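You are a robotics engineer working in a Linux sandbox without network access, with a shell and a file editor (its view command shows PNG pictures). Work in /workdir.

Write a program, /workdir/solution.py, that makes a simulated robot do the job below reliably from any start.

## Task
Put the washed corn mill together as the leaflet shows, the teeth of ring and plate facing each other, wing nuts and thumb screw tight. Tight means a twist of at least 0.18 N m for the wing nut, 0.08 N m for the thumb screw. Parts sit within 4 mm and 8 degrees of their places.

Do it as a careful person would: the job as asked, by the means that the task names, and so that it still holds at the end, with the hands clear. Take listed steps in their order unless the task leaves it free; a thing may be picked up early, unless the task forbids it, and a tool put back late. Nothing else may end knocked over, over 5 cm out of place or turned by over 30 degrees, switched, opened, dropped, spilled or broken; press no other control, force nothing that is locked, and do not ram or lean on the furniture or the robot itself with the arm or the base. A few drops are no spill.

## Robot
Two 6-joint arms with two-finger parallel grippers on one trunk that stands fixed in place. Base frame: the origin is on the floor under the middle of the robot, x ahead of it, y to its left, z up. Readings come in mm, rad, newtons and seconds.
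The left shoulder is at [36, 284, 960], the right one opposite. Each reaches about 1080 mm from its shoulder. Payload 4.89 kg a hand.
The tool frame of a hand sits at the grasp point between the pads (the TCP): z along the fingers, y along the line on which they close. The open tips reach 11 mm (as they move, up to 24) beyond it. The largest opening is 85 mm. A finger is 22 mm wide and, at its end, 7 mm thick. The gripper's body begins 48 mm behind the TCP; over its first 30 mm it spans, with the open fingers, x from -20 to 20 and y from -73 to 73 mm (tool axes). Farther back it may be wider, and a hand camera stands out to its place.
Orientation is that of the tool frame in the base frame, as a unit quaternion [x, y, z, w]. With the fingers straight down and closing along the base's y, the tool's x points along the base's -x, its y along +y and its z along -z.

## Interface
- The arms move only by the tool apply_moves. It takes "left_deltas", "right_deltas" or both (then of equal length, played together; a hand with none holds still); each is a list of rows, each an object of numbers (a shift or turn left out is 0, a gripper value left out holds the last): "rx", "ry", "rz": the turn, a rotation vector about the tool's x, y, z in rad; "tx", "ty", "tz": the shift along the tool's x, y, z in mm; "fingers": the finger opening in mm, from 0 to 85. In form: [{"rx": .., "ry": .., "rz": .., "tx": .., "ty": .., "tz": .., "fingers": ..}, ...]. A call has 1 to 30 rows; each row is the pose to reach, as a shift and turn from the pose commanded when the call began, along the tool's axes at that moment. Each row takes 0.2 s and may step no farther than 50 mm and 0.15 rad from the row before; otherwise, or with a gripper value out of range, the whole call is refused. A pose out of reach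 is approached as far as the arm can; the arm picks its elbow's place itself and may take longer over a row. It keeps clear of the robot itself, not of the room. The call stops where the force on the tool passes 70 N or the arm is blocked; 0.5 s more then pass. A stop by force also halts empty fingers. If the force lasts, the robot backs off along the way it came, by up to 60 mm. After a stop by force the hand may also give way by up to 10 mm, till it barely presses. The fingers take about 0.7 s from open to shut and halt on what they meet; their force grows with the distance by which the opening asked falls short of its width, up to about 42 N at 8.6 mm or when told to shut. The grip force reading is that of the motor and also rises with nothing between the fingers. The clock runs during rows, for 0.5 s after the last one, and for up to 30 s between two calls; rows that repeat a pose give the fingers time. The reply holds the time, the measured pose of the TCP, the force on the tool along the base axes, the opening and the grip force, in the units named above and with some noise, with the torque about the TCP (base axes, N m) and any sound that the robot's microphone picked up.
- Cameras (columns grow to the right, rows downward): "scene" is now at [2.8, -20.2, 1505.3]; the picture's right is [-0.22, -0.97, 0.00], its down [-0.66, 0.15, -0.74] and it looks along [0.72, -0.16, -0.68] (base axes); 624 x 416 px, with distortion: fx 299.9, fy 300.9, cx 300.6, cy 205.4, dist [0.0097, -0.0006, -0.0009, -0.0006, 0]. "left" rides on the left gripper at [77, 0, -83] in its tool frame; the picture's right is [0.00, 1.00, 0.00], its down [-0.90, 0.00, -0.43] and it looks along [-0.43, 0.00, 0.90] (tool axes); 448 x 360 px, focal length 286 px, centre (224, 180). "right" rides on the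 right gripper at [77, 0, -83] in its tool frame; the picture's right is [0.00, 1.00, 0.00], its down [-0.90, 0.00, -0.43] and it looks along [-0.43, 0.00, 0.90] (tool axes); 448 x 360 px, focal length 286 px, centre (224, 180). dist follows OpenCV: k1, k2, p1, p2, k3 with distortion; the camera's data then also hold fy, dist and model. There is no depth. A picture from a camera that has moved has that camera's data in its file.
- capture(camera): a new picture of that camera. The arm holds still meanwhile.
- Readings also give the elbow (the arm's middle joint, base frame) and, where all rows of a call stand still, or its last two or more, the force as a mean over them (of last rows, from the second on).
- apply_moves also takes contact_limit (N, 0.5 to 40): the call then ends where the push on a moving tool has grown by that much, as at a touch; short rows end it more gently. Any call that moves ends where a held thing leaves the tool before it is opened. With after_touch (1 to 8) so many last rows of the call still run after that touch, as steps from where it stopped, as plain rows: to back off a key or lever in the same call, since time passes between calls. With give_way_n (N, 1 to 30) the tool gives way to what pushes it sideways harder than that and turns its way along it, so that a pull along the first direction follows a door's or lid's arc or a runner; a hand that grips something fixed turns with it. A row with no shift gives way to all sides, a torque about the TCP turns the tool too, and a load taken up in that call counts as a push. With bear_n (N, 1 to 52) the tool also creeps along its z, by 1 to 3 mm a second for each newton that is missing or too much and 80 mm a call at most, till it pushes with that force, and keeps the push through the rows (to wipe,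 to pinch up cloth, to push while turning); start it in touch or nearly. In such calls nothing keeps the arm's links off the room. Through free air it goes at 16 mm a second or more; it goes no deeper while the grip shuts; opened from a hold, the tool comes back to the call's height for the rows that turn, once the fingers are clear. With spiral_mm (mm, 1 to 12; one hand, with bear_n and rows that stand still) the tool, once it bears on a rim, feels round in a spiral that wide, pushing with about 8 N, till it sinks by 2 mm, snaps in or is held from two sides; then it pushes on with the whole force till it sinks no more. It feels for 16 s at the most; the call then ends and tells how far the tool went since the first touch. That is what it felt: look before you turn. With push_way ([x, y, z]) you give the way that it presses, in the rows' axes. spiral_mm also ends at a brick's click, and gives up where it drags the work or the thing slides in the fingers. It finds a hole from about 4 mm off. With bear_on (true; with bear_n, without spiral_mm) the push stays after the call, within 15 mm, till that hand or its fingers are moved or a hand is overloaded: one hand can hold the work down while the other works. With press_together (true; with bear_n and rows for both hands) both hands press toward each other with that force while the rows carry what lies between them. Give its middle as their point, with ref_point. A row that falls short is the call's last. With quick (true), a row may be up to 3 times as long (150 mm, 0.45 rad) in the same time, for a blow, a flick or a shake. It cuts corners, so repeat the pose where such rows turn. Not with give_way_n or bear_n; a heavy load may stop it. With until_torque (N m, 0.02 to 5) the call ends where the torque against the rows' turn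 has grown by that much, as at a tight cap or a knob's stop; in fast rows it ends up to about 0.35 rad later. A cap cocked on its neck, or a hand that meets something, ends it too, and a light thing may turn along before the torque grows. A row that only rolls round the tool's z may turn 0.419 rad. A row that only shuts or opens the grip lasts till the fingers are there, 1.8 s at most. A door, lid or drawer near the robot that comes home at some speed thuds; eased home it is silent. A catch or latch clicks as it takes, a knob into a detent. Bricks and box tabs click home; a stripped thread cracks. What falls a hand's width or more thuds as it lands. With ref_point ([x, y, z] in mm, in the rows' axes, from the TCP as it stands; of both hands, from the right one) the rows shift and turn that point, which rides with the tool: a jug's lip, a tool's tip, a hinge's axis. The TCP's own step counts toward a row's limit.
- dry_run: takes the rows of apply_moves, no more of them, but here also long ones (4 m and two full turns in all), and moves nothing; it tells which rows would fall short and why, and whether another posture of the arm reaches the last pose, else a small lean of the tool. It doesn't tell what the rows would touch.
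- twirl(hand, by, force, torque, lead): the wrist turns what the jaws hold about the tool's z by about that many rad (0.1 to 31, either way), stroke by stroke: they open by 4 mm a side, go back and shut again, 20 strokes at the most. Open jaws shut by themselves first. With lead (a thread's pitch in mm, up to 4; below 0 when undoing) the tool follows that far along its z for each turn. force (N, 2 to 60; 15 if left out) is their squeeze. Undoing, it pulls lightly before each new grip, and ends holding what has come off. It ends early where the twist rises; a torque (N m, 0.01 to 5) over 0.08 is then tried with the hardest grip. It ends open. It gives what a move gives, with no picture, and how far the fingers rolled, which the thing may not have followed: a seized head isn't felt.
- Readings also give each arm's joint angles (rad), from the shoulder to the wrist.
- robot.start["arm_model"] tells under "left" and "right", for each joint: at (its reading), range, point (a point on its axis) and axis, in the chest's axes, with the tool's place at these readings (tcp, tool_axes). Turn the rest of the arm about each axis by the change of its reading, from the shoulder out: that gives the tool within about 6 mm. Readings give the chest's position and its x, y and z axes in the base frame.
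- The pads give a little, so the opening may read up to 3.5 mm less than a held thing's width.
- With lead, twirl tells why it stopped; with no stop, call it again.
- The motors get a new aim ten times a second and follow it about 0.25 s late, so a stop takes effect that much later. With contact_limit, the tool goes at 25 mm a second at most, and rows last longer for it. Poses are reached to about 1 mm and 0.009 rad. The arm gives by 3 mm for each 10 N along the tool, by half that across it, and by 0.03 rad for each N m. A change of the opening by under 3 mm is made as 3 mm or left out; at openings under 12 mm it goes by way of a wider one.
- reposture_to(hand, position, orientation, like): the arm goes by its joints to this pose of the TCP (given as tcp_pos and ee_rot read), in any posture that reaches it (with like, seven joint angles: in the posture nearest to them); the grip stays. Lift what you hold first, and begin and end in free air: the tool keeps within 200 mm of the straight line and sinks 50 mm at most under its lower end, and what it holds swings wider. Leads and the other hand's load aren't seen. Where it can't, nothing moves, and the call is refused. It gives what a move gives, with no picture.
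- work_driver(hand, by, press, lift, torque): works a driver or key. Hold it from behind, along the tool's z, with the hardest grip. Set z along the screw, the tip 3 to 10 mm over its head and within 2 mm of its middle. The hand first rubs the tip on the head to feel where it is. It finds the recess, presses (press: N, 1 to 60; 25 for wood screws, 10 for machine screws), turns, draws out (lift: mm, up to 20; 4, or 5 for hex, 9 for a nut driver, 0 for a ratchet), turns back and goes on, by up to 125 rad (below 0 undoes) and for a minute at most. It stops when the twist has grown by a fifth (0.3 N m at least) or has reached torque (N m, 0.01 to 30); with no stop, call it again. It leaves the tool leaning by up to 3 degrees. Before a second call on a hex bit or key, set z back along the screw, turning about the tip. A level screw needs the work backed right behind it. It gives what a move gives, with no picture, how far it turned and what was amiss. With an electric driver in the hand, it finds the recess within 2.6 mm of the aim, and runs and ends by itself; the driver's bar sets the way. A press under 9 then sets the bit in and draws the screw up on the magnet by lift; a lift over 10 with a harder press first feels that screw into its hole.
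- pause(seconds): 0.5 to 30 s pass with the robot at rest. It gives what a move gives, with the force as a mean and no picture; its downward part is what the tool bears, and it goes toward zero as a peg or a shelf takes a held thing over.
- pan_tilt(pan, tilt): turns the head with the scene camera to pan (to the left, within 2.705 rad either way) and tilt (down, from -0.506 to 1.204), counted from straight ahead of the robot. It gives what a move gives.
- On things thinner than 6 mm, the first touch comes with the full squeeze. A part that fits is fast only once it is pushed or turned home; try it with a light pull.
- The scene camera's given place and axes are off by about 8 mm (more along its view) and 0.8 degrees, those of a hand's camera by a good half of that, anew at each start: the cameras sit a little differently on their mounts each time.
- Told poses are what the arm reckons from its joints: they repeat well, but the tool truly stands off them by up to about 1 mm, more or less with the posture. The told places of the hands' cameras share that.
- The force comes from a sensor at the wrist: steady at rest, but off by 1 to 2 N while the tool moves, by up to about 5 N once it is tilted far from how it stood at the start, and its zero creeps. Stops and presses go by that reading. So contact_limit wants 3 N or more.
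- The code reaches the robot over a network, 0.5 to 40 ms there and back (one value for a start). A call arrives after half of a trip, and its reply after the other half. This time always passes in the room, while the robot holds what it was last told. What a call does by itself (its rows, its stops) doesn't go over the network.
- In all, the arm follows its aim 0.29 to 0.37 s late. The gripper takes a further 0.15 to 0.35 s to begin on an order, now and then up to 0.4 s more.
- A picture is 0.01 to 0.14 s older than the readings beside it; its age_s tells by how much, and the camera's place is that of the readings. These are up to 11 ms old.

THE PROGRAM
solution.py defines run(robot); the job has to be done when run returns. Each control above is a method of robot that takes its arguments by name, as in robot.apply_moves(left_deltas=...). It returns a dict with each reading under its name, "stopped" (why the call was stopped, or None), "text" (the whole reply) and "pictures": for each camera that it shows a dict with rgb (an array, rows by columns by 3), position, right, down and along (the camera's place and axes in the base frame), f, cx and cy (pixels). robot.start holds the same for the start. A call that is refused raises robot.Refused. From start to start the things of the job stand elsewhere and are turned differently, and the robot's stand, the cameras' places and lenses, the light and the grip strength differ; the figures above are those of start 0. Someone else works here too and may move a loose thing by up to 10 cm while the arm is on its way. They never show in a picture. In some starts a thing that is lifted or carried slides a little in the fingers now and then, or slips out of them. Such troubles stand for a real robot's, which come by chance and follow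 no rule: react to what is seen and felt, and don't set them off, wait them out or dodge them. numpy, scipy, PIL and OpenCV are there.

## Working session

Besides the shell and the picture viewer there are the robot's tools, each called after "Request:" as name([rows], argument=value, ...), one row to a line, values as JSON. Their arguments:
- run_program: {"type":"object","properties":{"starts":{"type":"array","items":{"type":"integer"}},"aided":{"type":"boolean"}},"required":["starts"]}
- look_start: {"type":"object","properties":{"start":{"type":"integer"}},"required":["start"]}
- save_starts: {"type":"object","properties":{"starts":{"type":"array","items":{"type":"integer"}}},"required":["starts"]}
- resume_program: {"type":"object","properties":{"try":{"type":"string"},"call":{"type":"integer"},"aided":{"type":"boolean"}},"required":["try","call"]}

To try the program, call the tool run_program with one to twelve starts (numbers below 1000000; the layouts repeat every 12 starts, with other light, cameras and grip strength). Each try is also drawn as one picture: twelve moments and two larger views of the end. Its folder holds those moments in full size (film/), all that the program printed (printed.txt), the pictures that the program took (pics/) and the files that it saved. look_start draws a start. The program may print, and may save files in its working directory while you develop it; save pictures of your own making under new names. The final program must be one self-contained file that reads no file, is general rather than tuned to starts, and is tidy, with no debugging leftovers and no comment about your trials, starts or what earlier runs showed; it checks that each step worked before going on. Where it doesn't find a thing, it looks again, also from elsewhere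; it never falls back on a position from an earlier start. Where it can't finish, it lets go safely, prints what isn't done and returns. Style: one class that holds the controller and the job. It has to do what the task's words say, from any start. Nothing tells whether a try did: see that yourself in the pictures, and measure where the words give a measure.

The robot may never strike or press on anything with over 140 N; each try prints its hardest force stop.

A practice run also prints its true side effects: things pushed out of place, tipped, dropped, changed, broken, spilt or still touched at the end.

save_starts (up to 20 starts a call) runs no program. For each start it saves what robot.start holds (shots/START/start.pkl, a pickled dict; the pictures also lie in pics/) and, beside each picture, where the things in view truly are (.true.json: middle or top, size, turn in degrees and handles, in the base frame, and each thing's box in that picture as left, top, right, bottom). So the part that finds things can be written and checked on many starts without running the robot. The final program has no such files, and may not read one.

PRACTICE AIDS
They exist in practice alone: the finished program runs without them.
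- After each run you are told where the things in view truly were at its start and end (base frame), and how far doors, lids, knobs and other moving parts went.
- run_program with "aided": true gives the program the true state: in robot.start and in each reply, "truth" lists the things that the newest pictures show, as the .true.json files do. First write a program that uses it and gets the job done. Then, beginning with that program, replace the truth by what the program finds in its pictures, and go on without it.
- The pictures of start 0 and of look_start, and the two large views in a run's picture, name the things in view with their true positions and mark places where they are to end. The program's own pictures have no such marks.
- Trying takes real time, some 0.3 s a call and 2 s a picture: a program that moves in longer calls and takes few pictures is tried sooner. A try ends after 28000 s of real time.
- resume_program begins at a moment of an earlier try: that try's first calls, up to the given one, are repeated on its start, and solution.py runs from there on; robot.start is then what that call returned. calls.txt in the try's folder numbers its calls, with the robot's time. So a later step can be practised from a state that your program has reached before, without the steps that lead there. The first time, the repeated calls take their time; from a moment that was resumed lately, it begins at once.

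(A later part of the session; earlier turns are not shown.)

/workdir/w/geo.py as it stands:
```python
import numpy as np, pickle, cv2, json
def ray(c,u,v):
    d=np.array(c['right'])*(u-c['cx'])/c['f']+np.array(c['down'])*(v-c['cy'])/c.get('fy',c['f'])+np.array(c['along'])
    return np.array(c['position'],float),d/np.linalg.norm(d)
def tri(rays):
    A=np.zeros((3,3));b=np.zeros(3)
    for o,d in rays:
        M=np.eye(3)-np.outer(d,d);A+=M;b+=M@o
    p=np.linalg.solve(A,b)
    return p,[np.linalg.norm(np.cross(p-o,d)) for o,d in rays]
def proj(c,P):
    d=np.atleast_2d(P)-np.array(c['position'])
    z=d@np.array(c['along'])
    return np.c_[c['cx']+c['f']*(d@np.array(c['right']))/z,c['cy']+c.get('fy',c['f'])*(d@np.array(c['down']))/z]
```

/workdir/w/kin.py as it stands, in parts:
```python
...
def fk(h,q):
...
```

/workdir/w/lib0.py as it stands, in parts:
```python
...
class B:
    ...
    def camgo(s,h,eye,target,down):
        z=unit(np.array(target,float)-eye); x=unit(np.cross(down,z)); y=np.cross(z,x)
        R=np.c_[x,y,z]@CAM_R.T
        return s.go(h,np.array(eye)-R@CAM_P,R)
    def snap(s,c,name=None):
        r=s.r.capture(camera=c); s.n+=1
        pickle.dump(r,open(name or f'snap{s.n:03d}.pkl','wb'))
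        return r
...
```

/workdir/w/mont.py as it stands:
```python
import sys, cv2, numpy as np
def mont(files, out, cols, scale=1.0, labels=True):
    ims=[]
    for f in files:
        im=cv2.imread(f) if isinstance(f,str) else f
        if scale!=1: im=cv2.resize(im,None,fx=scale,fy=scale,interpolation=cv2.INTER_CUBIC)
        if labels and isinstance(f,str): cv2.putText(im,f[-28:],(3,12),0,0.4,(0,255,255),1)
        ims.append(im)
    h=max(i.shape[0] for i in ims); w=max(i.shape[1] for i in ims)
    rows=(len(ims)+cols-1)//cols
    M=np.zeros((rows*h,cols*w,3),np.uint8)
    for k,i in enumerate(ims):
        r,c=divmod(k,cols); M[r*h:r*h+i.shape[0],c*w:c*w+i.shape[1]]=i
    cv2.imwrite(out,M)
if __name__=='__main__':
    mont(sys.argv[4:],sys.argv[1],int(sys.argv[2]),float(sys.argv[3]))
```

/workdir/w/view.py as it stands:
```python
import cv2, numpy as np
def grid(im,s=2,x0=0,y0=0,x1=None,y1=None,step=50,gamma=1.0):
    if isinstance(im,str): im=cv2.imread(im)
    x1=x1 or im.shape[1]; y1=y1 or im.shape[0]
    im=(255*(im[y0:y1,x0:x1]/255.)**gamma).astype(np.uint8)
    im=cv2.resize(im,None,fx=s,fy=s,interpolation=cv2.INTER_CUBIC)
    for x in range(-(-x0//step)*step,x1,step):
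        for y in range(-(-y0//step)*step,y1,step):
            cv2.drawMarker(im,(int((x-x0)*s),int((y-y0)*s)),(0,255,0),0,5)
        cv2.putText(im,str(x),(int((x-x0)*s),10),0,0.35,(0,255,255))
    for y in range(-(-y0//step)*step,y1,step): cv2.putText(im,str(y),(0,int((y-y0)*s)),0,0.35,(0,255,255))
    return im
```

```bash
cd /workdir; python3 -c "import torch" ; python3 -c "import numba"; python3 -c "import matplotlib; print('mpl')"; python3 --version; free -g | head -2; df -h . | tail -1; mkdir -p src
cat > src/a_geometry.py <<'E'
"""Puts the corn mill together with two arms, the head camera and the two hand cameras.

Lengths are in mm, angles in rad, and poses are 4 x 4 matrices in the robot's base frame unless
their name says otherwise. The bench frame has its origin on the table top under the face of the
mill's flange: x points to the back of the table, y along the barrel toward its mouth, z up.
"""
import itertools
from types import SimpleNamespace

import cv2
import numpy as np
from scipy.spatial import ConvexHull, cKDTree
from scipy.spatial.transform import Rotation

X, Y, Z = np.eye(3)
HANDS = ("left", "right")
DEG = np.pi / 180


# ---------------------------------------------------------------------------------------- poses

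def unit(v):
    v = np.asarray(v, float)
    return v / np.maximum(np.linalg.norm(v, axis=-1, keepdims=True), 1e-12)


def norm(v):
    return np.linalg.norm(v, axis=-1)


def pose(axes=None, origin=(0, 0, 0)):
    matrix = np.eye(4)
    if axes is not None:
        matrix[:3, :3] = axes
    matrix[:3, 3] = origin
    return matrix


def shift(vector):
    return pose(None, vector)


def turn(rotation_vector, about=(0, 0, 0)):
    axes = cv2.Rodrigues(np.asarray(rotation_vector, float))[0]
    return pose(axes, about - axes @ about)


def inverse(matrix):
    return pose(matrix[:3, :3].T, -matrix[:3, :3].T @ matrix[:3, 3])


def apply(matrix, points):
    return np.asarray(points) @ matrix[:3, :3].T + matrix[:3, 3]


def turn_of(matrix):
    return Rotation.from_matrix(matrix[:3, :3]).as_rotvec()


def small_move(six):
    """The pose for a shift (first three numbers) and a rotation vector (last three)."""
    return shift(six[:3]) @ turn(six[3:])


def six_of(matrix):
    return np.r_[matrix[:3, 3], turn_of(matrix)]


def frame(z, y, origin=(0, 0, 0)):
    """The pose with the given z axis whose y axis is as near as can be to the given one."""
    z = unit(z)
    x = unit(np.cross(y, z))
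    return pose(np.c_[x, np.cross(z, x), z], origin)


def angle_between(a, b):
    return float(np.arccos(np.clip(unit(a) @ unit(b), -1, 1)))


def swing(a, b):
    """The rotation vector of the shortest turn that takes direction a to direction b."""
    axis = np.cross(a, b)
    if norm(axis) < 1e-9:
        axis = np.cross(a, X if abs(unit(a)[0]) < 0.9 else Y)
    return unit(axis) * angle_between(a, b)


def direction(azimuth, lean):
    """The unit vector that leans from straight up toward an azimuth."""
    return np.array([np.sin(lean) * np.cos(azimuth), np.sin(lean) * np.sin(azimuth), np.cos(lean)])


def wrap(angle, period=2 * np.pi):
    return (angle + period / 2) % period - period / 2


def box_distance(points, low, high):
    """Signed distances of points from boxes that are square to the axes; arrays broadcast."""
    beyond = np.maximum(low - points, points - high)
    return norm(np.maximum(beyond, 0)) + np.minimum(beyond.max(axis=-1), 0)


# --------------------------------------------------------------------------------------- solids

def hull(points, paint, crease=50 * DEG):
    """A convex piece: its corners, face planes, triangles, and edges with their two normals."""
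    points = np.asarray(points, float)
    shape = ConvexHull(points)
    normals = shape.equations[:, :3]
    face, corner = np.nonzero(shape.neighbors > np.arange(len(normals))[:, None])
    other = shape.neighbors[face, corner]
    bend = np.einsum("ij,ij->i", normals[face], normals[other])
    edges = np.stack([points[shape.simplices[face, (corner + 1) % 3]],
                      points[shape.simplices[face, (corner + 2) % 3]],
                      normals[face], normals[other]], axis=1)
    real = bend < 0.99999
    distinct = np.unique(shape.equations.round(4), axis=0, return_index=True)[1]
    return SimpleNamespace(corners=points[shape.vertices], planes=shape.equations[distinct],
                           triangles=points[shape.simplices], edges=edges[real],
                           sharp=bend[real] < np.cos(crease), paint=paint, bore=None)


def block(xs, ys, zs, paint, bevel=0.0):
    corners = np.array(list(itertools.product(xs, ys, zs)), float)
    if not bevel:
        return hull(corners, paint)
    inward = bevel * np.sign(corners.mean(axis=0) - corners)
    return hull(np.vstack([corners + inward * (1 - axis) for axis in (X, Y, Z)]), paint)


def slab(axis, span, outline, paint):
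    """A convex outline, given in the two other coordinates, drawn out along axis 0, 1 or 2."""
    return hull([np.insert(np.array(p, float), axis, end) for p in outline for end in span], paint)


def rod(axis, stations, widths, paint, at=(0, 0), bore=None, floor=0.0):
    """A round piece along axis 0, 1 or 2, with a diameter (and bore) at each of its stations."""
    def circles(places, diameters):
        count = 4 * int(np.ceil(np.sqrt(np.max(diameters)) * 1.3))
        angles = np.arange(count) * 2 * np.pi / count
        circle = np.c_[np.cos(angles), np.sin(angles)] / 2
        return np.vstack([np.insert(circle * width + at, axis, place, axis=1)
                          for place, width in zip(places, np.broadcast_to(diameters, len(places)))])

    piece = hull(circles(stations, widths), paint)
    if bore is not None:
        piece.bore = hull(circles((stations[0] + floor, *stations[1:]), bore), paint)
    return piece


def depth_in(piece, points):
    """How deep points lie in a piece's material; below zero outside of it."""
    depth = -(points @ piece.planes[:, :3].T + piece.planes[:, 3]).max(axis=1)
    return np.minimum(depth, -depth_in(piece.bore, points)) if piece.bore else depth


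def thin_out(points, spacing):
    return points[np.unique(np.floor(points / spacing), axis=0, return_index=True)[1]]


def skin_of(piece, spacing):
    """Points spread over a piece's surface."""
    points = []
    for a, b, c in np.vstack([piece.triangles] + ([piece.bore.triangles] if piece.bore else [])):
        a, b, c = min(((a, b, c), (b, c, a), (c, a, b)), key=lambda t: norm(t[1] - t[2]))
        along = np.linspace(0, 1, int(max(norm(b - a), norm(c - a)) / spacing) + 2)[:, None, None]
        across = np.linspace(b, c, int(norm(c - b) / spacing) + 2)
        points.append((a + along * (across - a)).reshape(-1, 3))
    points = np.vstack(points)
    if piece.bore:
        probes = 0.3 * np.array(list(itertools.product((-1, 1), repeat=3)))
        points = points[np.any([depth_in(piece, points + p) > 0 for p in probes], axis=0)]
    return points


def solid(pieces, spacing=1.5):
    """A thing made of convex pieces, with points along its edges and over its surface."""
    edges = np.vstack([p.edges for p in pieces]
                      + [p.bore.edges[p.bore.sharp] for p in pieces if p.bore])
    sharp = np.concatenate([p.sharp for p in pieces])
    rim = np.arange(len(edges)) >= len(sharp)
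    sharp = np.r_[sharp, np.ones(rim.sum(), bool)]
    lengths = norm(edges[:, 1] - edges[:, 0])
    counts = np.maximum(1, np.round(lengths / spacing)).astype(int)
    index = np.repeat(np.arange(len(edges)), counts)
    share = np.concatenate([(np.arange(n) + 0.5) / n for n in counts])[:, None]
    points = edges[index, 0] * (1 - share) + edges[index, 1] * share
    outside = np.all([depth_in(p, points) < 0.05 for p in pieces], axis=0)
    index, points = index[outside], points[outside]
    corners = np.vstack([p.corners for p in pieces])
    middle = (corners.min(axis=0) + corners.max(axis=0)) / 2
    for piece in pieces:
        piece.middle = (piece.corners.min(axis=0) + piece.corners.max(axis=0)) / 2
        piece.radius = norm(piece.corners - piece.middle).max()
    return SimpleNamespace(
        pieces=pieces, points=points, tangents=unit(edges[index, 1] - edges[index, 0]),
        normals=edges[index, 2:], sharp=sharp[index], rim=rim[index],
        lengths=(lengths / counts)[index], corners=corners[ConvexHull(corners).vertices],
        middle=middle, radius=norm(corners - middle).max(), spacing=spacing, skin=None)


def skin(shape):
    if shape.skin is None:
        shape.skin = thin_out(np.vstack([skin_of(p, shape.spacing) for p in shape.pieces]),
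                              shape.spacing)
    return shape.skin


def crossing(piece, eye, rays):
    """Where rays from an eye enter and leave a convex piece, in multiples of their lengths."""
    height = (piece.planes[:, :3] @ eye + piece.planes[:, 3])[:, None]
    slope = piece.planes[:, :3] @ rays.T
    slope[np.abs(slope) < 1e-9] = 1e-9
    where = -height / slope
    return np.where(slope < 0, where, 0).max(axis=0), np.where(slope > 0, where, 1e9).min(axis=0)


def first_hit(shape, eye, rays, graze=0.0):
    """For unit rays: the distance to the solid (inf for a miss) and the piece that is met."""
    nearest, met = np.full(len(rays), np.inf), np.full(len(rays), -1)
    for number, piece in enumerate(shape.pieces):
        toward = piece.middle - eye
        near = np.nonzero(toward @ toward - (rays @ toward) ** 2 < piece.radius ** 2)[0]
        if not len(near):
            continue
        enter, leave = crossing(piece, eye, rays[near])
        if piece.bore:
            first, last = crossing(piece.bore, eye, rays[near])
            enter = np.where((first < enter + 0.01) & (last > enter), last, enter)
        hit = (leave > enter + graze + 0.02) & (enter < nearest[near])
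        nearest[near[hit]], met[near[hit]] = enter[hit], number
    return nearest, met


def hidden_by(shape, eye, points):
    sight = points - eye
    return first_hit(shape, eye, unit(sight), graze=0.3)[0] < norm(sight) - 0.6
E
cat > src/c_arm.py <<'E'


# ------------------------------------------------------------------------------------------ arms
# Joint vectors hold the six joints that move. The left arm is the mirror image of the right one.

ARM_BASE = np.array([60.0, -420.0, 960.0])
UPPER_ARM, FOREARM, SIDE_STEP, WRIST_LINK, HAND_LENGTH = 425.0, 392.0, 134.0, 100.0, 242.0
JOINT_LOW = np.array([-2.0, -1.5, 0.16, -1.05, -2.85, -2.98])
JOINT_HIGH = np.array([2.0, 1.9, 2.7, 4.66, 2.85, 2.98])
JOINT_WEIGHT = np.array([1.5, 1.5, 1.0, 0.6, 0.6, 0.3])
STRAIGHT_WRIST = 0.22  # with the fifth joint nearer to zero, a tool pose leaves the posture open
FINGERS_DOWN = np.diag([-1.0, 1.0, -1.0])
MIRROR = {"right": np.eye(4), "left": np.diag([1.0, -1.0, 1.0, 1.0])}
CAMERA_MOUNT = frame((-0.4305, 0, 0.9026), (-0.9026, 0, -0.4305), (76.5, 0, -84.0))
OPEN = 85.0


def spin(axis, angle):
    c, s = np.cos(angle), np.sin(angle)
    return np.array((((1, 0, 0), (0, c, -s), (0, s, c)), ((c, 0, s), (0, 1, 0), (-s, 0, c)),
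                     ((c, -s, 0), (s, c, 0), (0, 0, 1)))[axis])


def arm_chain(hand, joints):
    """The tool's pose, and the points that the arm's links run through."""
    swivel, lift, elbow, pitch, yaw, roll = joints
    at_elbow = UPPER_ARM * np.array([np.sin(lift), 0, np.cos(lift)])
    at_wrist = at_elbow + FOREARM * np.array([np.sin(lift + elbow), 0, np.cos(lift + elbow)])
    wrist = spin(1, lift + elbow - pitch)
    axes = wrist @ spin(0, np.pi / 2 - yaw) @ spin(2, -roll) @ FINGERS_DOWN
    last = at_wrist + SIDE_STEP * Y + WRIST_LINK * wrist[:, 0]
    points = [138 * Y, at_elbow + 138 * Y, at_elbow + 7 * Y, at_wrist + 7 * Y,
              at_wrist + SIDE_STEP * Y, last, last + 110 * axes[:, 2]]
    base = MIRROR[hand] @ pose(spin(2, swivel), ARM_BASE)
    return base @ pose(axes, last + HAND_LENGTH * axes[:, 2]) @ MIRROR[hand], apply(base, points)


def joints_for(hand, tool, side=1):
    """The joints for a tool pose, with the wrist bent to one side (1 or -1), or None."""
    tool = MIRROR[hand] @ tool @ MIRROR[hand]
    wrist = tool[:3, 3] - HAND_LENGTH * tool[:3, 2] - ARM_BASE
    out = np.hypot(wrist[0], wrist[1])
    if out < SIDE_STEP + 20:
        return None
    swivel = np.arctan2(wrist[1], wrist[0]) - np.arcsin(SIDE_STEP / out)
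    axes = spin(2, -swivel) @ tool[:3, :3] @ FINGERS_DOWN
    yaw = side * np.arccos(min(1.0, max(-1.0, -axes[1, 2])))
    slope = np.arctan2(side * axes[0, 2], side * axes[2, 2])
    ahead = np.sqrt(out ** 2 - SIDE_STEP ** 2) - WRIST_LINK * np.cos(slope)
    up = wrist[2] + WRIST_LINK * np.sin(slope)
    bend = (ahead ** 2 + up ** 2 - UPPER_ARM ** 2 - FOREARM ** 2) / (2 * UPPER_ARM * FOREARM)
    if abs(bend) > 1 or abs(yaw) < STRAIGHT_WRIST:
        return None
    elbow = np.arccos(bend)
    lift = np.arctan2(ahead, up) - np.arctan2(FOREARM * np.sin(elbow), UPPER_ARM + FOREARM * bend)
    rest = (spin(1, slope) @ spin(0, np.pi / 2 - yaw)).T @ axes
    joints = np.array([swivel, lift, elbow, wrap(lift + elbow - slope - 1.8) + 1.8, yaw,
                       -np.arctan2(rest[1, 0], rest[0, 0])])
    return joints if np.all((joints > JOINT_LOW) & (joints < JOINT_HIGH)) else None


def arm_ball_table():
    """Balls that cover the arm: their middles as blends of the chain's points, and their radii."""
    links = ((0, 8, 62), (1, 3, 78), (2, 10, 48), (3, 3, 46), (4, 2, 46), (5, 3, 44))
    knots = np.eye(7)
    balls = [((1 - s) * knots[first] + s * knots[first + 1], radius)
             for first, count, radius in links for s in np.arange(1, count + 1) / count]
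    balls += [(knots[joint], 60) for joint in (3, 4, 5)]
    return np.array([b[0] for b in balls]), np.array([b[1] for b in balls], float)


ARM_BLEND, ARM_RADII = arm_ball_table()
LONG_LINKS = slice(0, 19)  # the balls of the upper arm and forearm, which the hand can fold onto


def tip_reach(opening):
    """How far the finger tips stand beyond the TCP at an opening."""
    return np.sqrt(57.5 ** 2 - (opening / 2 - 5.6) ** 2) - 33.0


def hand_boxes(narrow, wide):
    """Boxes (low and high corners, tool frame) round the hand between two openings."""
    inner, outer = narrow / 2, wide / 2
    long, short = tip_reach(max(narrow, 11.0)), tip_reach(wide)
    finger = [((-11, inner, short - 38), (11, outer + 8, long)),
              ((-8, inner + 6, short - 38), (8, outer + 14, long - 17)),
              ((-19.5, inner + 1, short - 58), (19.5, outer + 20, long - 36)),
              ((-14, inner + 8, short - 60), (14, outer + 31, long - 42)),
              ((-19.5, max(inner - 14, 0), -95), (19.5, max(outer + 31, 62), long - 53))]
    other = [((low[0], -high[1], low[2]), (high[0], -low[1], high[2])) for low, high in finger]
    body = [((-31, -43, -90), (31, 43, -62)), ((-38, -43, -145), (38, 43, -80)),
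            ((30, -26, -130), (104, 26, -70))]
    boxes = np.array(finger + other + body, float)
    return boxes[:, 0], boxes[:, 1]
E
cat > w/t1.py <<'E'
def run(robot):
    b=B(robot)
    import time
    def goq(h,q):
        q0=np.delete(b.last[h+'_joint angles'],2); p0,R0=b.pose(h)
        n=int(np.abs(q-q0).sum()/0.1)+1; n=min(n,30); rows=[]
        for i in range(1,n+1):
            P,R=fk(h,q0+(q-q0)*i/n)
            rows.append(dict(zip(('tx','ty','tz','rx','ry','rz'),map(float,np.r_[R0.T@(P[-1]-p0),Rot.from_matrix(R0.T@R).as_rotvec()]))))
        t=time.time(); b.last=robot.apply_moves(**{h+'_deltas':rows}); b.cmd[h]=b.pose(h)
        print(h,n,q,b.last[h+'_joint angles'],b.last['clock'],round(time.time()-t,2),b.last['text'].split('right_elbow')[1].split('chest pos')[0][25:])
    for h in('left','right'): goq(h,np.array([-1.1,-0.5,2.1,1.6,1.57,0]))
    for pan in(0,1.2,2.4,-1.2,-2.4):
        robot.pan_tilt(pan=pan,tilt=0.6); t=time.time(); b.snap('scene'); print(time.time()-t)
    robot.pan_tilt(pan=0,tilt=0.6)
    goq('right',np.array([0,-0.5,2.1,1.6,1.57,0]))
    goq('right',np.array([0,-0.5,2.1,1.6,0.3,0]))
    goq('right',np.array([0,-0.5,2.1,1.6,-0.3,0]))
    goq('right',np.array([0,-0.3,2.1,0.6,-0.8,0]))
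    goq('right',np.array([0,-0.5,2.1,1.6,0.5,0]))
    goq('right',np.array([0.3,-0.1,1.9,1.8,1.57,0]))
    goq('left',np.array([0,-0.3,2.1,1.8,1.0,0]))
    p,R=b.pose('right')
    b.camgo('left',p+[0,270,90],p+[0,0,60],[1,0,0]); b.snap('left')
    goq('right',np.array([0.3,-0.1,1.9,1.8,1.57,-1.27])); b.snap('left')
    for w in(60,30,10,0):
        b.last=robot.apply_moves(right_deltas=[{'fingers':w}]); print(b.last['right_gripper_width'],b.last['right_gripper_force'],b.last['clock']); b.snap('left'); b.snap('right')
    for i in range(4):
        r=robot.pause(seconds=0.5); 
        for h in('left','right'):
            c=robot.capture(camera=h)['pictures'][h]; R=Rot.from_quat(r[h+'_ee_rot']).as_matrix()
            print(h,r[h+'_tcp_pos'],(R.T@(c['position']-r[h+'_tcp_pos'])).round(2),(R.T@c['along']).round(4),(R.T@c['right']).round(4))
        b.last=robot.apply_moves(right_deltas=[{'rz':0.1,'tx':.3}],left_deltas=[{'rz':0.1,'tx':.3}])
    for i in range(8):
        r=robot.apply_moves(right_deltas=[{'tx':.25 if i<4 else -.25}]); print(r['right_tcp_pos'])
E
cat w/lib0.py w/kin.py w/t1.py > solution.py
```

```text
Python 3.13.15
               total        used        free      shared  buff/cache   available
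Mem:               3           0           3           0           0           3
/dev/vda        252G  1.5G   80G   2% /Traceback (most recent call last):
  File "<string>", line 1, in <module>
    import torch
ModuleNotFoundError: No module named 'torch'
Traceback (most recent call last):
  File "<string>", line 1, in <module>
    import numba
ModuleNotFoundError: No module named 'numba'
Traceback (most recent call last):
  File "<string>", line 1, in <module>
    import matplotlib; print('mpl')
    ^^^^^^^^^^^^^^^^^
ModuleNotFoundError: No module named 'matplotlib'
```

Request:
run_program(starts=[0])

```text
start 0: the program ran to its end; ended at 78 s after 60 calls; force stops 0; side effects: none; picture: runs/007_start0/film.png
truly, at the start (base frame, mm): feed auger middle [774.0, 169.0, 756.0], turned 88.0 degrees; grinding ring middle [673.0, -9.0, 777.0], turned -90.0 degrees; grinding plate middle [889.0, 70.0, 754.0], turned 106.0 degrees; brass collar middle [649.0, -161.0, 759.0], turned -79.0 degrees; yoke middle [863.0, 186.0, 758.0], turned 142.0 degrees; nylon spacer middle [1014.0, -107.0, 753.0], turned 3.0 degrees; crank middle [925.0, -359.0, 830.0], turned -90.0 degrees; hopper middle [777.0, -514.0, 778.0], turned -175.0 degrees; wooden hopper lid middle [864.0, -239.0, 757.0], turned 17.0 degrees; small enamel cup middle [769.0, -7.0, 757.0], turned -33.0 degrees; wing nut middle [716.0, -281.0, 747.0], turned -5.0 degrees; wing nut middle [872.0, -399.0, 747.0], turned 33.0 degrees; thumb screw middle [937.0, -430.0, 746.0], turned 126.0 degrees; new brass impeller middle [700.0, 430.0, 752.0], turned -90.0 degrees
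truly, at the end (base frame, mm): feed auger middle [774.0, 169.0, 756.0], turned 88.0 degrees; grinding ring middle [673.0, -9.0, 777.0], turned -90.0 degrees; grinding plate middle [889.0, 70.0, 754.0], turned 106.0 degrees; brass collar middle [649.0, -161.0, 759.0], turned -79.0 degrees; yoke middle [863.0, 186.0, 758.0], turned 142.0 degrees; hopper middle [777.0, -514.0, 778.0], turned -175.0 degrees; wooden hopper lid middle [864.0, -239.0, 757.0], turned 17.0 degrees; small enamel cup middle [769.0, -7.0, 757.0], turned -33.0 degrees; wing nut middle [716.0, -281.0, 747.0], turned -5.0 degrees
rn about the tool's z of: [2.967, -2.967]

right 13 [ 0.  -0.5  2.1  1.6  0.3  0. ] [0.003, -0.501, 0.0, 2.1, 1.606, 0.305, 0.009] 30.9 2.06 ]
right joints allow a turn about the tool's z of: [2.967, -2.967]

right 7 [ 0.  -0.5  2.1  1.6 -0.3  0. ] [-0.003, -0.497, 0.0, 2.107, 1.644, -0.298, 0.037] 33.0 1.2 ]
right joints allow a turn about the tool's z of: [2.967, -2.967]

right 18 [ 0.  -0.3  2.1  0.6 -0.8  0. ] [0.003, -0.298, 0.0, 2.103, 0.611, -0.803, 0.007] 37.2 2.69 
right joints allow a turn about the tool's z of: [2.967, -2.967]

right 26 [ 0.  -0.5  2.1  1.6  0.5  0. ] [-0.002, -0.407, 0.0, 2.059, 1.025, -0.002, -0.171] 41.3 2.42 ]
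right hand out of reach, approached as far as the arm can: row 17 (row 17: the arm can't take that pose from this posture; short by 7.0 mm and 0.07 rad)
right joints allow a turn about the tool's z of: [5.585, -6.283]

right 30 [ 0.3  -0.1   1.9   1.8   1.57  0.  ] [0.3, -0.099, 0.0, 1.899, 1.805, 1.571, -0.002] 48.0 4.0 right joints allow a turn about the tool's z of: [2.967, -2.967]

left 21 [ 0.  -0.3  2.1  1.8  1.   0. ] [-0.003, -0.295, 0.0, 2.094, 1.798, 0.998, 0.0] 52.9 3.0 left joints allow a turn about the tool's z of: [2.967, -2.967]

right 13 [ 0.3  -0.1   1.9   1.8   1.57 -1.27] [0.302, -0.099, 0.0, 1.899, 1.799, 1.573, -1.269] 58.4 1.94 right joints allow a turn about the tool's z of: [4.189, -1.745]

60.3 0.1 59.7
30.4 0.1 60.9
10.4 0.0 62.2
0.0 31.0 63.5
left [474.6, 1.2, 1131.3] [ 76.31  -0.29 -84.12] [-4.298e-01  1.000e-04  9.030e-01] [-9.e-04  1.e+00 -6.e-04]
right [440.1, -161.9, 1051.9] [ 76.44   0.39 -83.28] [-4.313e-01 -9.000e-04  9.023e-01] [-8.e-04  1.e+00  6.e-04]
left [474.6, 1.2, 1131.3] [ 76.65  -0.2  -83.97] [-0.4295 -0.0016  0.9031] [-0.0011  1.      0.0013]
right [440.2, -161.9, 1051.9] [ 76.69   0.51 -83.28] [-4.313e-01 -6.000e-04  9.022e-01] [-1.e-03  1.e+00  2.e-04]
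left [474.5, 1.2, 1131.3] [ 76.53  -0.17 -84.11] [-4.289e-01 -6.000e-04  9.033e-01] [7.0e-04 1.0e+00 1.1e-03]
right [440.1, -161.9, 1051.9] [ 76.52   0.45 -83.18] [-0.43   -0.0028  0.9028] [-0.0029  1.0001  0.0018]
left [474.1, 1.1, 1131.4] [ 76.79  -0.52 -84.18] [-4.291e-01 -4.000e-04  9.033e-01] [-1.600e-03  9.999e-01 -3.000e-04]
right [440.2, -162.9, 1051.8] [ 76.57   0.79 -83.68] [-0.43   -0.0024  0.9028] [-0.0018  1.      0.0018]
[439.2, -162.8, 1051.9]
[439.2, -162.8, 1051.9]
[439.2, -162.8, 1051.9]
[439.1, -163.9, 1051.9]
[439.2, -163.9, 1051.9]
[439.2, -163.1, 1052.0]
[439.2, -163.1, 1052.0]
[439.2, -163.1, 1052.0]
```

```bash
cd /workdir; head -12 runs/007_start0/printed.txt | cut -c1-200; ls runs/007_start0/pics/*.png | xargs -n1 basename | tr '\n' ' '; python3 - <<'E'
import cv2,sys,glob
sys.path.insert(0,'w')
from mont import mont
from view import grid
F=[f for f in sorted(glob.glob('runs/007_start0/pics/*.png')) if '000_' not in f]
mont(F[:5],'w/a.png',3,0.75)
mont([grid(F[i],1.1,gamma=0.55) for i in(5,6,9,10,13,14)],'w/b.png',3)
E
```

```text
left 28 [-1.1  -0.5   2.1   1.6   1.57  0.  ] [-1.103, -0.503, 0.0, 2.103, 1.604, 1.567, -0.005] 6.3 3.87 left joints allow a turn about the tool's z of: [2.967, -2.967]

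right 25 [-1.1  -0.5   2.1   1.6   1.57  0.  ] [-1.101, -0.499, 0.0, 2.1, 1.597, 1.569, -0.003] 12.0 3.41 
right joints allow a turn about the tool's z of: [2.967, -2.967]

0.5197916030883789
1.255990743637085
0.9227800369262695
0.7863962650299072
0.7566778659820557
right 12 [ 0.   -0.5   2.1   1.6   1.57  0.  ] [-0.002, -0.499, 0.0, 2.1, 1.602, 1.569, 0.003] 27.6 1.68 ]
right joints allow a turn about the tool's z of: [2.967, -2.967]
000_left.png 000_right.png 000_scene.png 006_scene.png 008_scene.png 010_scene.png 012_scene.png 014_scene.png 029_left.png 031_left.png 033_left.png 034_right.png 037_left.png 038_right.png 040_left.png 041_right.png 043_left.png 044_right.png 046_left.png 047_right.png 051_left.png 052_right.png 055_left.png 056_right.png 059_left.png 060_right.png 
```

View /workdir/w/a.png

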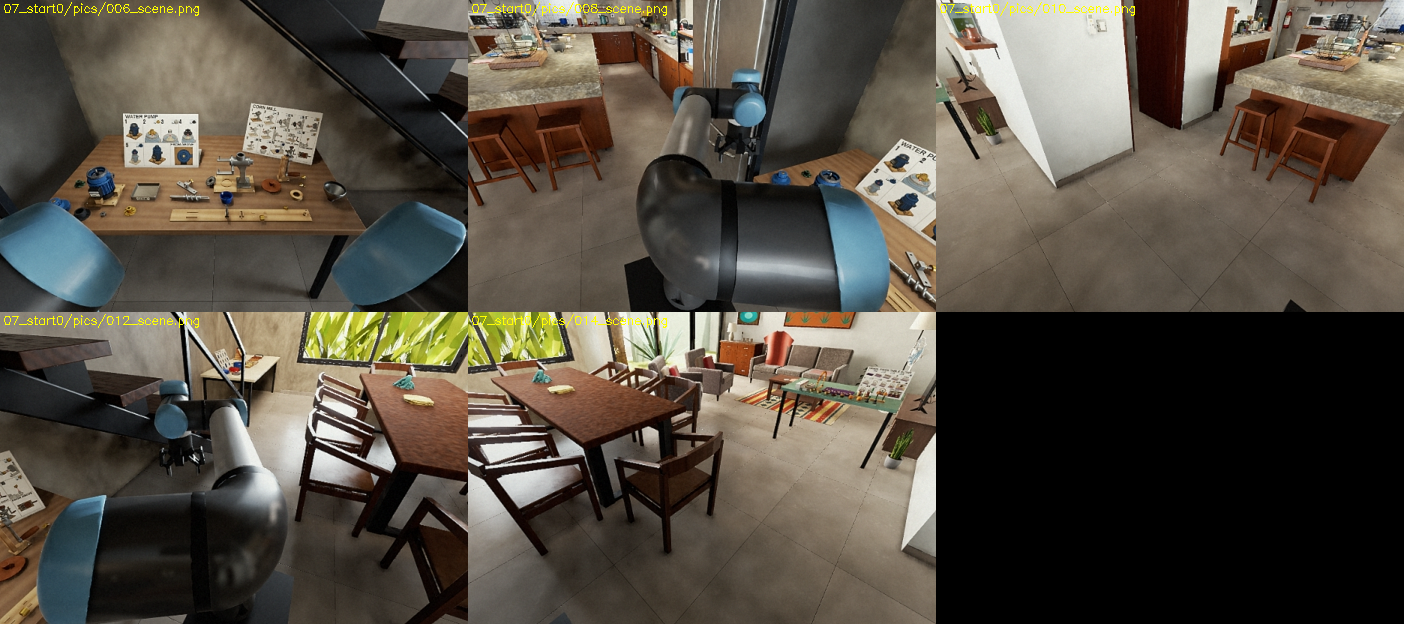

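View /workdir/w/b.png

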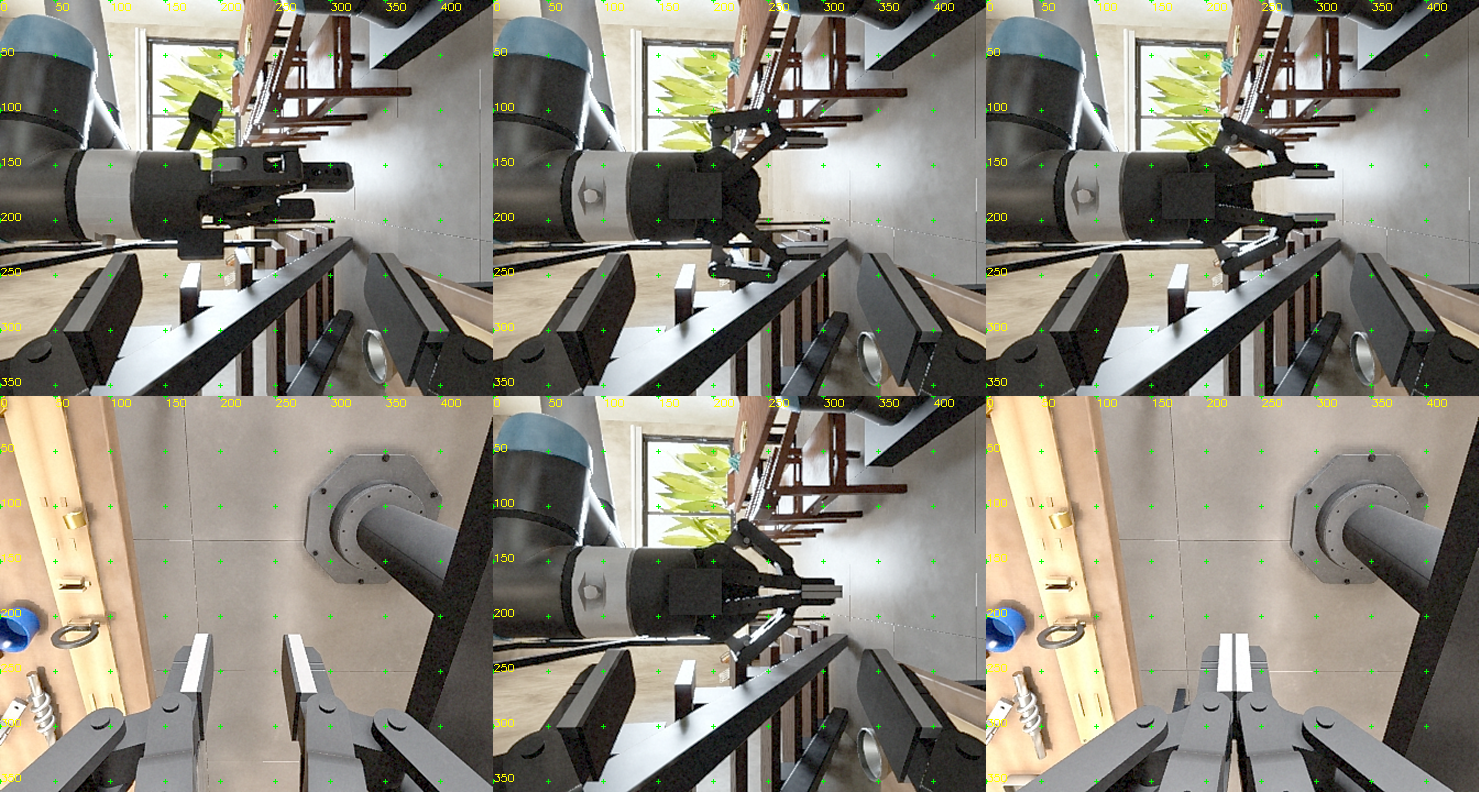

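```bash
cd /workdir; python3 - <<'E'
import sys; sys.path.insert(0,'w')
from geo import *
np.set_printoptions(precision=0,suppress=True)
c=json.load(open('runs/007_start0/pics/006_scene.json'))
def on(c,u,v,z):
    o,d=ray(c,u,v); return o+d*(z-o[2])/d[2]
for n,u,v in [('table nr',364,231),('table fl',100,136),('table near',120,231),('table fr',322,160),('lf1',124,167),('lf1',198,167),('lf2',243,151),('lf2',316,164),('pumpboard',87,205),('pumpboard',126,184),('tray',131,200),('tray',160,184),('rack',170,222),('rack',311,209),('wring',296,198)]:
    print(n,on(c,u/.75,v/.75,740))
c=json.load(open('runs/007_start0/pics/008_scene.json'))
print(on(c,(690-468)/.75,108/.75,0),on(c,(745-468)/.75,175/.75,0))
c=pickle.load(open('shots/6/start.pkl','rb'))['pictures']['scene']
print(on(c,10,1185-832,0),on(c,70,1130-832,0))
A=json.load(open('runs/006_start0/pics/003_right.json'));B=json.load(open('runs/007_start0/pics/006_scene.json'))
for p,q in [((250,190),(250,103)),((578,197),(323,113)),((198,412),(243,151)),((563,470),(316,164))]:
    print(tri([ray(A,448-p[0]/1.7,360-p[1]/1.7),ray(B,q[0]/.75,q[1]/.75)]))
E
```

```text
table nr [ 593. -568.  740.]
table fl [1372.  870.  740.]
table near [594. 431. 740.]
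table fr [1087. -571.  740.]
lf1 [1021.  573.  740.]
lf1 [1020.  154.  740.]
lf2 [1183. -111.  740.]
lf2 [1048. -523.  740.]
pumpboard [736. 638. 740.]
pumpboard [879. 510. 740.]
tray [767. 446. 740.]
tray [878. 335. 740.]
rack [639. 235. 740.]
rack [ 710. -388.  740.]
wring [ 779. -338.  740.]
[1204. 3471.    0.] [1120. 1599.    0.]
[ 571. 1474.   -0.] [ 874. 1352.    0.]
(array([1335., -162., 1002.]), [np.float64(11.38661430829243), np.float64(11.386614308292463)])
(array([1162., -542., 1004.]), [np.float64(2.6509846942890682), np.float64(2.650984694289196)])
(array([1193., -115.,  744.]), [np.float64(9.41272532390733), np.float64(9.412725323907587)])
(array([ 981., -479.,  794.]), [np.float64(9.362192172633632), np.float64(9.362192172633813)])
```

```bash
cd /workdir; cat > src/b_models.py <<'E'


# ------------------------------------------------------------------------- the mill and its parts

TABLE_TOP = 740.0
AXIS_HEIGHT = 150.0

def room_boxes():
    """What stands round the mill's end of the table, as (pose, low, high) in the bench frame."""
    level = pose()
    stairs = shift((0, -367, 577)) @ turn(0.574 * X)
    near_leaflet = shift((141, 397, 0)) @ turn(0.42 * Y)
    far_leaflet = shift((238, -285, 0)) @ turn(-0.34 * Z) @ turn(0.42 * Y)
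    boxes = [(level, (-295, -548, -740), (520, 915, 0)),          # table
             (level, (-360, 950, -740), (600, 1500, 1200)),       # side wall
             (level, (-250, 535, 0), (40, 900, 175)),             # pump
             (level, (-215, 363, 0), (5, 540, 26)),               # tray and impeller
             (near_leaflet, (0, -218, -20), (12, 218, 305)),
             (far_leaflet, (0, -222, -20), (12, 222, 305)),
             (stairs, (-101, -1500, -3), (600, 1500, 400)),       # stringers
             (stairs, (-250, -1500, 105), (600, 1500, 1200))]     # treads and railing
    return (np.array([inverse(b[0]) for b in boxes]), np.array([b[1] for b in boxes], float),
            np.array([b[2] for b in boxes], float))


ROOM = room_boxes()
E
cat > src/e_motion.py <<'E'


class MillAssembler:
    """Moves the arms, finds the parts and puts them together."""

    def __init__(self, robot):
        self.robot = robot
        self.state = dict(robot.start)
        self.random = np.random.default_rng(0)
        self.aim = {hand: self.tool(hand) for hand in HANDS}
        self.mount = {hand: pose() for hand in HANDS}
        self.load = {hand: None for hand in HANDS}
        self.bench = None
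        self.cloud = None

    # ------------------------------------------------------------------------------- readings

    def tool(self, hand):
        return pose(Rotation.from_quat(self.state[hand + "_ee_rot"]).as_matrix(),
                    self.state[hand + "_tcp_pos"])

    def joints(self, hand):
        return np.delete(self.state[hand + "_joint angles"], 2)

    def side(self, hand):
        return 1 if self.joints(hand)[4] > 0 else -1

    def opening(self, hand):
        return float(np.clip(self.state[hand + "_gripper_width"], 0, OPEN + 0.5))

    def force(self, hand):
        return np.array(self.state[hand + "_contact_force"], float)

    def torque(self, hand):
        return np.array(self.state[hand + "_ft_torque"], float)

    # ------------------------------------------------------------------------------ clearance

    def room_distance(self, points):
        frames, low, high = ROOM
        frames = frames @ inverse(self.bench)
        local = points @ frames[:, :3, :3].transpose(0, 2, 1) + frames[:, None, :3, 3]
        return box_distance(local, low[:, None], high[:, None]).min(axis=0)

    def arm_is_clear(self, hand, tool, chain):
        balls = ARM_BLEND @ chain
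        reach = ARM_RADII + 12
        ends = apply(tool, [(0, 0, 0), (0, 45, -55), (0, -45, -55), (77, 0, -95)])
        if np.any(norm(balls[LONG_LINKS, None] - ends) < ARM_RADII[LONG_LINKS, None] + 55):
            return False
        other_tool, other_chain = arm_chain(other(hand), self.joints(other(hand)))
        others = np.vstack([ARM_BLEND @ other_chain, apply(other_tool, [-20 * Z])])
        if norm(np.vstack([balls, ends])[:, None] - others).min() < 190:
            return False
        if box_distance(np.vstack([balls[11:], ends])[:, None], *TRUNK).min() < 90:
            return False
        if self.bench is None:
            return True
        return bool(np.all(self.room_distance(balls) > reach)
                    and np.all(self.cloud.query(balls, distance_upper_bound=92)[0] > reach))

    def hand_clearance(self, tool, boxes, enough):
        """The hand's distance from the room and the things, up to what is enough."""
        low, high = boxes
        corners = (low[:, None] + (high - low)[:, None] * BOX_CORNERS).reshape(-1, 3)
        least = min(enough, self.room_distance(apply(tool, corners)).min())
        middles, radii = apply(tool, (low + high) / 2), norm(high - low) / 2 + enough
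        near = self.cloud.query(middles, distance_upper_bound=radii.max())[0] < radii
        for box in np.nonzero(near)[0]:
            if least < 0:
                break
            points = self.cloud.data[self.cloud.query_ball_point(middles[box], radii[box])]
            points = (points - tool[:3, 3]) @ tool[:3, :3]
            least = min(least, box_distance(points, low[box], high[box]).min())
        return least

    def is_clear(self, hand, joints, margin, boxes=None):
        tool, chain = arm_chain(hand, joints)
        if not self.arm_is_clear(hand, tool, chain):
            return False
        if self.bench is None:
            return True
        if boxes is None:
            boxes = hand_boxes(self.opening(hand), self.opening(hand))
            if self.load[hand] is not None:
                points = apply(tool, self.load[hand].points)
                if (self.room_distance(points).min() < margin
                        or self.cloud.query(points, distance_upper_bound=margin)[0].min() < margin):
                    return False
        return self.hand_clearance(tool, boxes, margin) >= margin

    # ---------------------------------------------------------------------------------- moves

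    def send(self, hand, tools, fingers=None, **options):
        """Plays tool poses as rows. Tells whether the hand got to the last one."""
        for first in range(0, len(tools), 30):
            rows = [dict(zip(("tx", "ty", "tz", "rx", "ry", "rz"),
                             six_of(inverse(self.aim[hand]) @ tool).round(5).tolist()))
                    for tool in tools[first:first + 30]]
            if fingers is not None:
                rows[0]["fingers"] = float(np.clip(fingers, 0, OPEN))
            self.state = self.robot.apply_moves(**{hand + "_deltas": rows}, **options)
            if self.state["stopped"] or "out of reach" in self.state["text"]:
                self.aim[hand] = self.tool(hand)
                return False
            self.aim[hand] = tools[first + len(rows) - 1]
        return True

    def slide(self, hand, goal, step=40.0, rest=0, **options):
        """Moves the tool in a straight line."""
        return self.send(hand, line(self.aim[hand], goal, step) + [goal] * rest, **options)

    def set_fingers(self, hand, opening):
        self.send(hand, [self.aim[hand]], fingers=opening)

    def leg_is_clear(self, hand, start, goal):
        for a, b in itertools.pairwise(legs(start, goal)):
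            count = int(np.abs(b - a) @ JOINT_LEVER / 25) + 2
            for share in self.random.permutation(np.linspace(0, 1, count)[1:]):
                if not self.is_clear(hand, a + share * (b - a), TRAVEL_MARGIN):
                    return False
        return True

    def route(self, hand, start, goal):
        """Postures from start to goal with clear legs between them, grown from both ends."""
        if self.leg_is_clear(hand, start, goal):
            return [start, goal]
        trees = [[start]], [[goal]]
        for attempt in range(500):
            grown, facing = trees[attempt % 2], trees[1 - attempt % 2]
            path = grown[self.random.integers(len(grown))]
            via = path[-1] + self.random.normal(size=6) * (0.1 + attempt / 400) / JOINT_WEIGHT ** 0.5
            via[1:3] += (FOLDED[1:3] - via[1:3]) * self.random.uniform(0, 0.5)
            via = np.clip(via, JOINT_LOW, JOINT_HIGH)
            if abs(via[4]) < 0.3 or not self.leg_is_clear(hand, path[-1], via):
                continue
            grown.append(path + [via])
            nearest = min(facing, key=lambda p: effort(p[-1], via))
            if self.leg_is_clear(hand, nearest[-1], via):
                whole = grown[-1] + nearest[::-1]
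                return self.shortened(hand, whole[::-1] if attempt % 2 else whole)
        return None

    def shortened(self, hand, path):
        for skip in range(len(path) - 1, 1, -1):
            if self.leg_is_clear(hand, path[0], path[skip]):
                return path[:1] + self.shortened(hand, path[skip:])
        return path if len(path) < 3 else path[:1] + self.shortened(hand, path[1:])

    def travel(self, hand, goal):
        """Takes the arm to a posture through free air. Tells whether it got there."""
        path = self.route(hand, self.joints(hand), goal)
        if path is None:
            return False
        tools = [tool for leg in itertools.pairwise(path) for a, b in itertools.pairwise(legs(*leg))
                 for tool in sweep(hand, a, b)]
        return self.send(hand, tools + tools[-1:])

    # -------------------------------------------------------------------------------- looking

    def picture(self, hand):
        data = self.robot.capture(camera=hand)["pictures"][hand]
        view = make_view(data)
        view.hand, view.opening = hand, self.opening(hand)
        view.tool = view.told @ inverse(CAMERA_MOUNT)
        view.pose = view.told @ self.mount[hand]
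        self.aim[hand] = view.tool
        return view

    def viewpoint(self, hand, target, toward, distance, slack=0.35):
        """A clear posture in which the hand's camera sees a point from about a direction."""
        here, found = self.joints(hand), []
        for attempt in range(400):
            stray = self.random.normal(size=3) * slack * attempt / 800
            line_of_sight = -unit(toward + stray)
            camera = frame(line_of_sight, unit(self.random.normal(size=3)),
                           target - distance * line_of_sight) @ turn(-0.1 * X)
            for side in (1, -1):
                joints = joints_for(hand, camera @ inverse(CAMERA_MOUNT), side)
                if joints is not None:
                    cost = effort(here, joints) + 8 * angle_between(toward, -line_of_sight)
                    found.append((cost, joints))
        for cost, joints in sorted(found, key=lambda item: item[0])[:150]:
            if self.is_clear(hand, joints, TRAVEL_MARGIN + 5):
                return cost, joints
        return np.inf, None
E
cat >> src/c_arm.py <<'E'


def other(hand):
    return HANDS[hand == "left"]


def effort(start, goal):
    """A measure of the way between two postures; passing the straight wrist counts extra."""
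    return np.abs(goal - start) @ JOINT_WEIGHT + 1.5 * (start[4] * goal[4] < 0)


def legs(start, goal):
    """The postures of a joint move; through the straight wrist only the fifth joint turns."""
    if start[4] * goal[4] > 0:
        return [start, goal]
    before = start + (goal - start) * start[4] / (start[4] - goal[4])
    after = before.copy()
    after[4] = 0.3 * np.sign(goal[4])
    before[4] = -after[4]
    return [start, before, after, goal]


def sweep(hand, start, goal):
    """Tool poses, one for each row, along a straight line in joint space."""
    flips = start[4] * goal[4] < 0
    for count in itertools.count(7 if flips else 1, 2 if flips else 1):
        tools = [arm_chain(hand, joints)[0] for joints in np.linspace(start, goal, count + 1)]
        steps = np.array([six_of(inverse(a) @ b) for a, b in itertools.pairwise(tools)])
        if (norm(steps[:, :3]).max() < 44 and norm(steps[:, 3:]).max() < 0.135
                and np.abs(goal - start).max() / count < 0.2):
            return tools[1:]


def line(start, goal, step, turn_step=0.13):
    """Tool poses, one for each row, along a straight line."""
    six = six_of(inverse(start) @ goal)
    count = int(max(norm(six[:3]) / step, norm(six[3:]) / turn_step)) + 1
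    return [start @ small_move(six * share) for share in np.arange(1, count + 1) / count]
E
python3 - <<'E'
import re
p='/workdir/src/c_arm.py'; s=open(p).read()
s=s.replace("OPEN = 85.0\n","""OPEN = 85.0
JOINT_LEVER = np.array([700.0, 600.0, 400.0, 280.0, 250.0, 100.0])
FOLDED = np.array([-0.5, -0.45, 2.1, 1.65, 1.57, 0.0])
TRUNK = (np.array([(-150, -560, 0), (-150, -90, 0)]), np.array([(190, 560, 830), (90, 90, 1650)]))
BOX_CORNERS = np.array(list(itertools.product((0, 1), repeat=3)))
TRAVEL_MARGIN = 14.0
""")
open(p,'w').write(s)
E
cat > src/d_vision.py <<'E'


# ---------------------------------------------------------------------------------------- vision

def make_view(data):
    """A picture as brightness and two colour ratios (all logarithms), with its camera."""
    matrix = np.array([[data["f"], 0, data["cx"] - 0.5],
                       [0, data.get("fy", data["f"]), data["cy"] - 0.5], [0, 0, 1]])
    rgb = np.asarray(data["rgb"], np.float32)
    if data.get("dist") is not None:
        rgb = cv2.undistort(rgb, matrix, np.asarray(data["dist"], float))
    red, green, blue = np.log(rgb + 12).transpose(2, 0, 1)
    image = np.dstack([cv2.GaussianBlur(0.3 * red + 0.55 * green + 0.15 * blue, (0, 0), 0.6),
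                       cv2.GaussianBlur(np.dstack([red - green, green - blue]), (0, 0), 0.7)])
    axes = Rotation.from_matrix(np.c_[data["right"], data["down"], data["along"]]).as_matrix()
    told = pose(axes, data["position"])
    return SimpleNamespace(image=image, matrix=matrix, told=told, pose=told, hand=None)


def project(view, points):
    seen = (points - view.pose[:3, 3]) @ view.pose[:3, :3] @ view.matrix.T
    return seen[..., :2] / np.maximum(seen[..., 2:], 1.0)
E
cat > w/dev.py <<'E'


# ================= development harness (not part of the final program)
import pickle, time, traceback
np.set_printoptions(precision=2,suppress=True,linewidth=160)
W_BENCH=shift((879,-33,740))
def true_world(robot):
    t=[t for t in robot.start['truth'] if t['name']=='crank'][0]
    R=turn(Z*(t['yaw']+90)*DEG); return shift(np.array(t['centre'])-apply(R,[925,-359,830]))@R
class Tap:
    def __init__(s,r): s.r=r; s.start=r.start; s.Refused=r.Refused; s.n=0; s.log=[]; s.state=r.start; s.tag=''; s.truth=r.start.get('truth')
    def __getattr__(s,name):
        def call(**kw):
            out=getattr(s.r,name)(**kw); s.n+=1
            if out.get('truth'): s.truth=out['truth']
            if name=='capture':
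                s.log.append(dict(n=s.n,cam=kw['camera'],tag=s.tag,truth=out.get('truth'),data={k:v for k,v in out['pictures'][kw['camera']].items() if k!='rgb'},state={k:v for k,v in s.state.items() if k not in('pictures','text','truth')}))
            elif 'clock' in out: s.state=out
            if out.get('stopped') or any(w in out['text'] for w in('out of reach','leant','sound','heard')):
                print(f'[{s.n}]',name,'|'.join(l for l in out['text'].split('\n') if not l.startswith(('left_','right_','chest','head','clock','left joints','right joints','stops so','hardest'))))
            return out
        return call
E
cat > w/t1.py <<'E'
def run(robot):
    tap=Tap(robot); m=MillAssembler(tap); Wd=true_world(robot); m.bench=Wd@W_BENCH
    P=[apply(Wd,skin(solid([block((815,945),(-155,55),(740,752),0),block((818,940),(-135,40),(850,886),0),block((848,910),(-135,-25),(740,931),0),block((900,950),(-400,-290),(740,900),0),block((636,714),(-392,240),(740,755),0)],3)))]
    T={}
    for t in robot.start['truth']:
        T[t['name']]=np.array(t['centre']); sz=np.array(t['size'])/2
        if 30<t['tilt']<150: sz[:2]=sz.max()
        P.append(apply(shift(np.r_[t['centre'][:2],0])@turn(Z*t['yaw']*DEG),skin(solid([block((-sz[0],sz[0]),(-sz[1],sz[1]),t['foot_top_z'],0)],3))))
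    m.cloud=cKDTree(np.vstack(P))
    def shot(h,name,p,az,lean,dist):
        tap.tag=name; t=time.time()
        c,q=m.viewpoint(h,p,direction(az*DEG,lean*DEG),dist)
        if q is None or not m.travel(h,q): print('no view',h,name,az,lean); return
        m.picture(h)
    try:
        m.travel('right',FOLDED)
        for i in range(6):
            m.slide('left',shift(X*0.25)@m.aim['left']); a=m.aim['left']; v=m.picture('left'); m.aim['left']=a; print(m.state['left_tcp_pos'],v.tool[:3,3])
        for name,dist in (('feed auger',170),('yoke',150),('grinding plate',150),('small enamel cup',160),('grinding ring',160),('brass collar',140)):
            for az,lean in((0,5),(180,55),(100,55),(250,45)):
                shot('left',name,T[name],az,lean,dist)
        for az,lean in((0,0),(180,80),(100,70),(90,35),(140,60),(220,60)):
            shot('left','mill',apply(Wd,[879,-30,880]),az,lean,200)
        m.travel('left',FOLDED)
        for az,lean in((0,0),(180,85),(260,70),(270,35),(220,60),(150,50)):
            shot('right','mill',apply(Wd,[879,-80,880]),az,lean,200)
        for name,dist in (('wooden hopper lid',170),('hopper',200),('wing nut',140),('thumb screw',140),('crank',190),('nylon spacer',150)):
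            for az,lean in((0,5),(180,70),(120,55),(250,55)):
                shot('right',name,T[name],az,lean,dist)
        for az,lean in((0,5),(180,60),(250,55)):
            shot('right','rack',apply(Wd,[700,-330,750]),az,lean,170)
    except Exception: traceback.print_exc()
    pickle.dump(tap.log,open('log.pkl','wb'))
E
cat src/*.py w/dev.py w/t1.py > solution.py; python3 -c "import solution"
```

```text
(no output)
```

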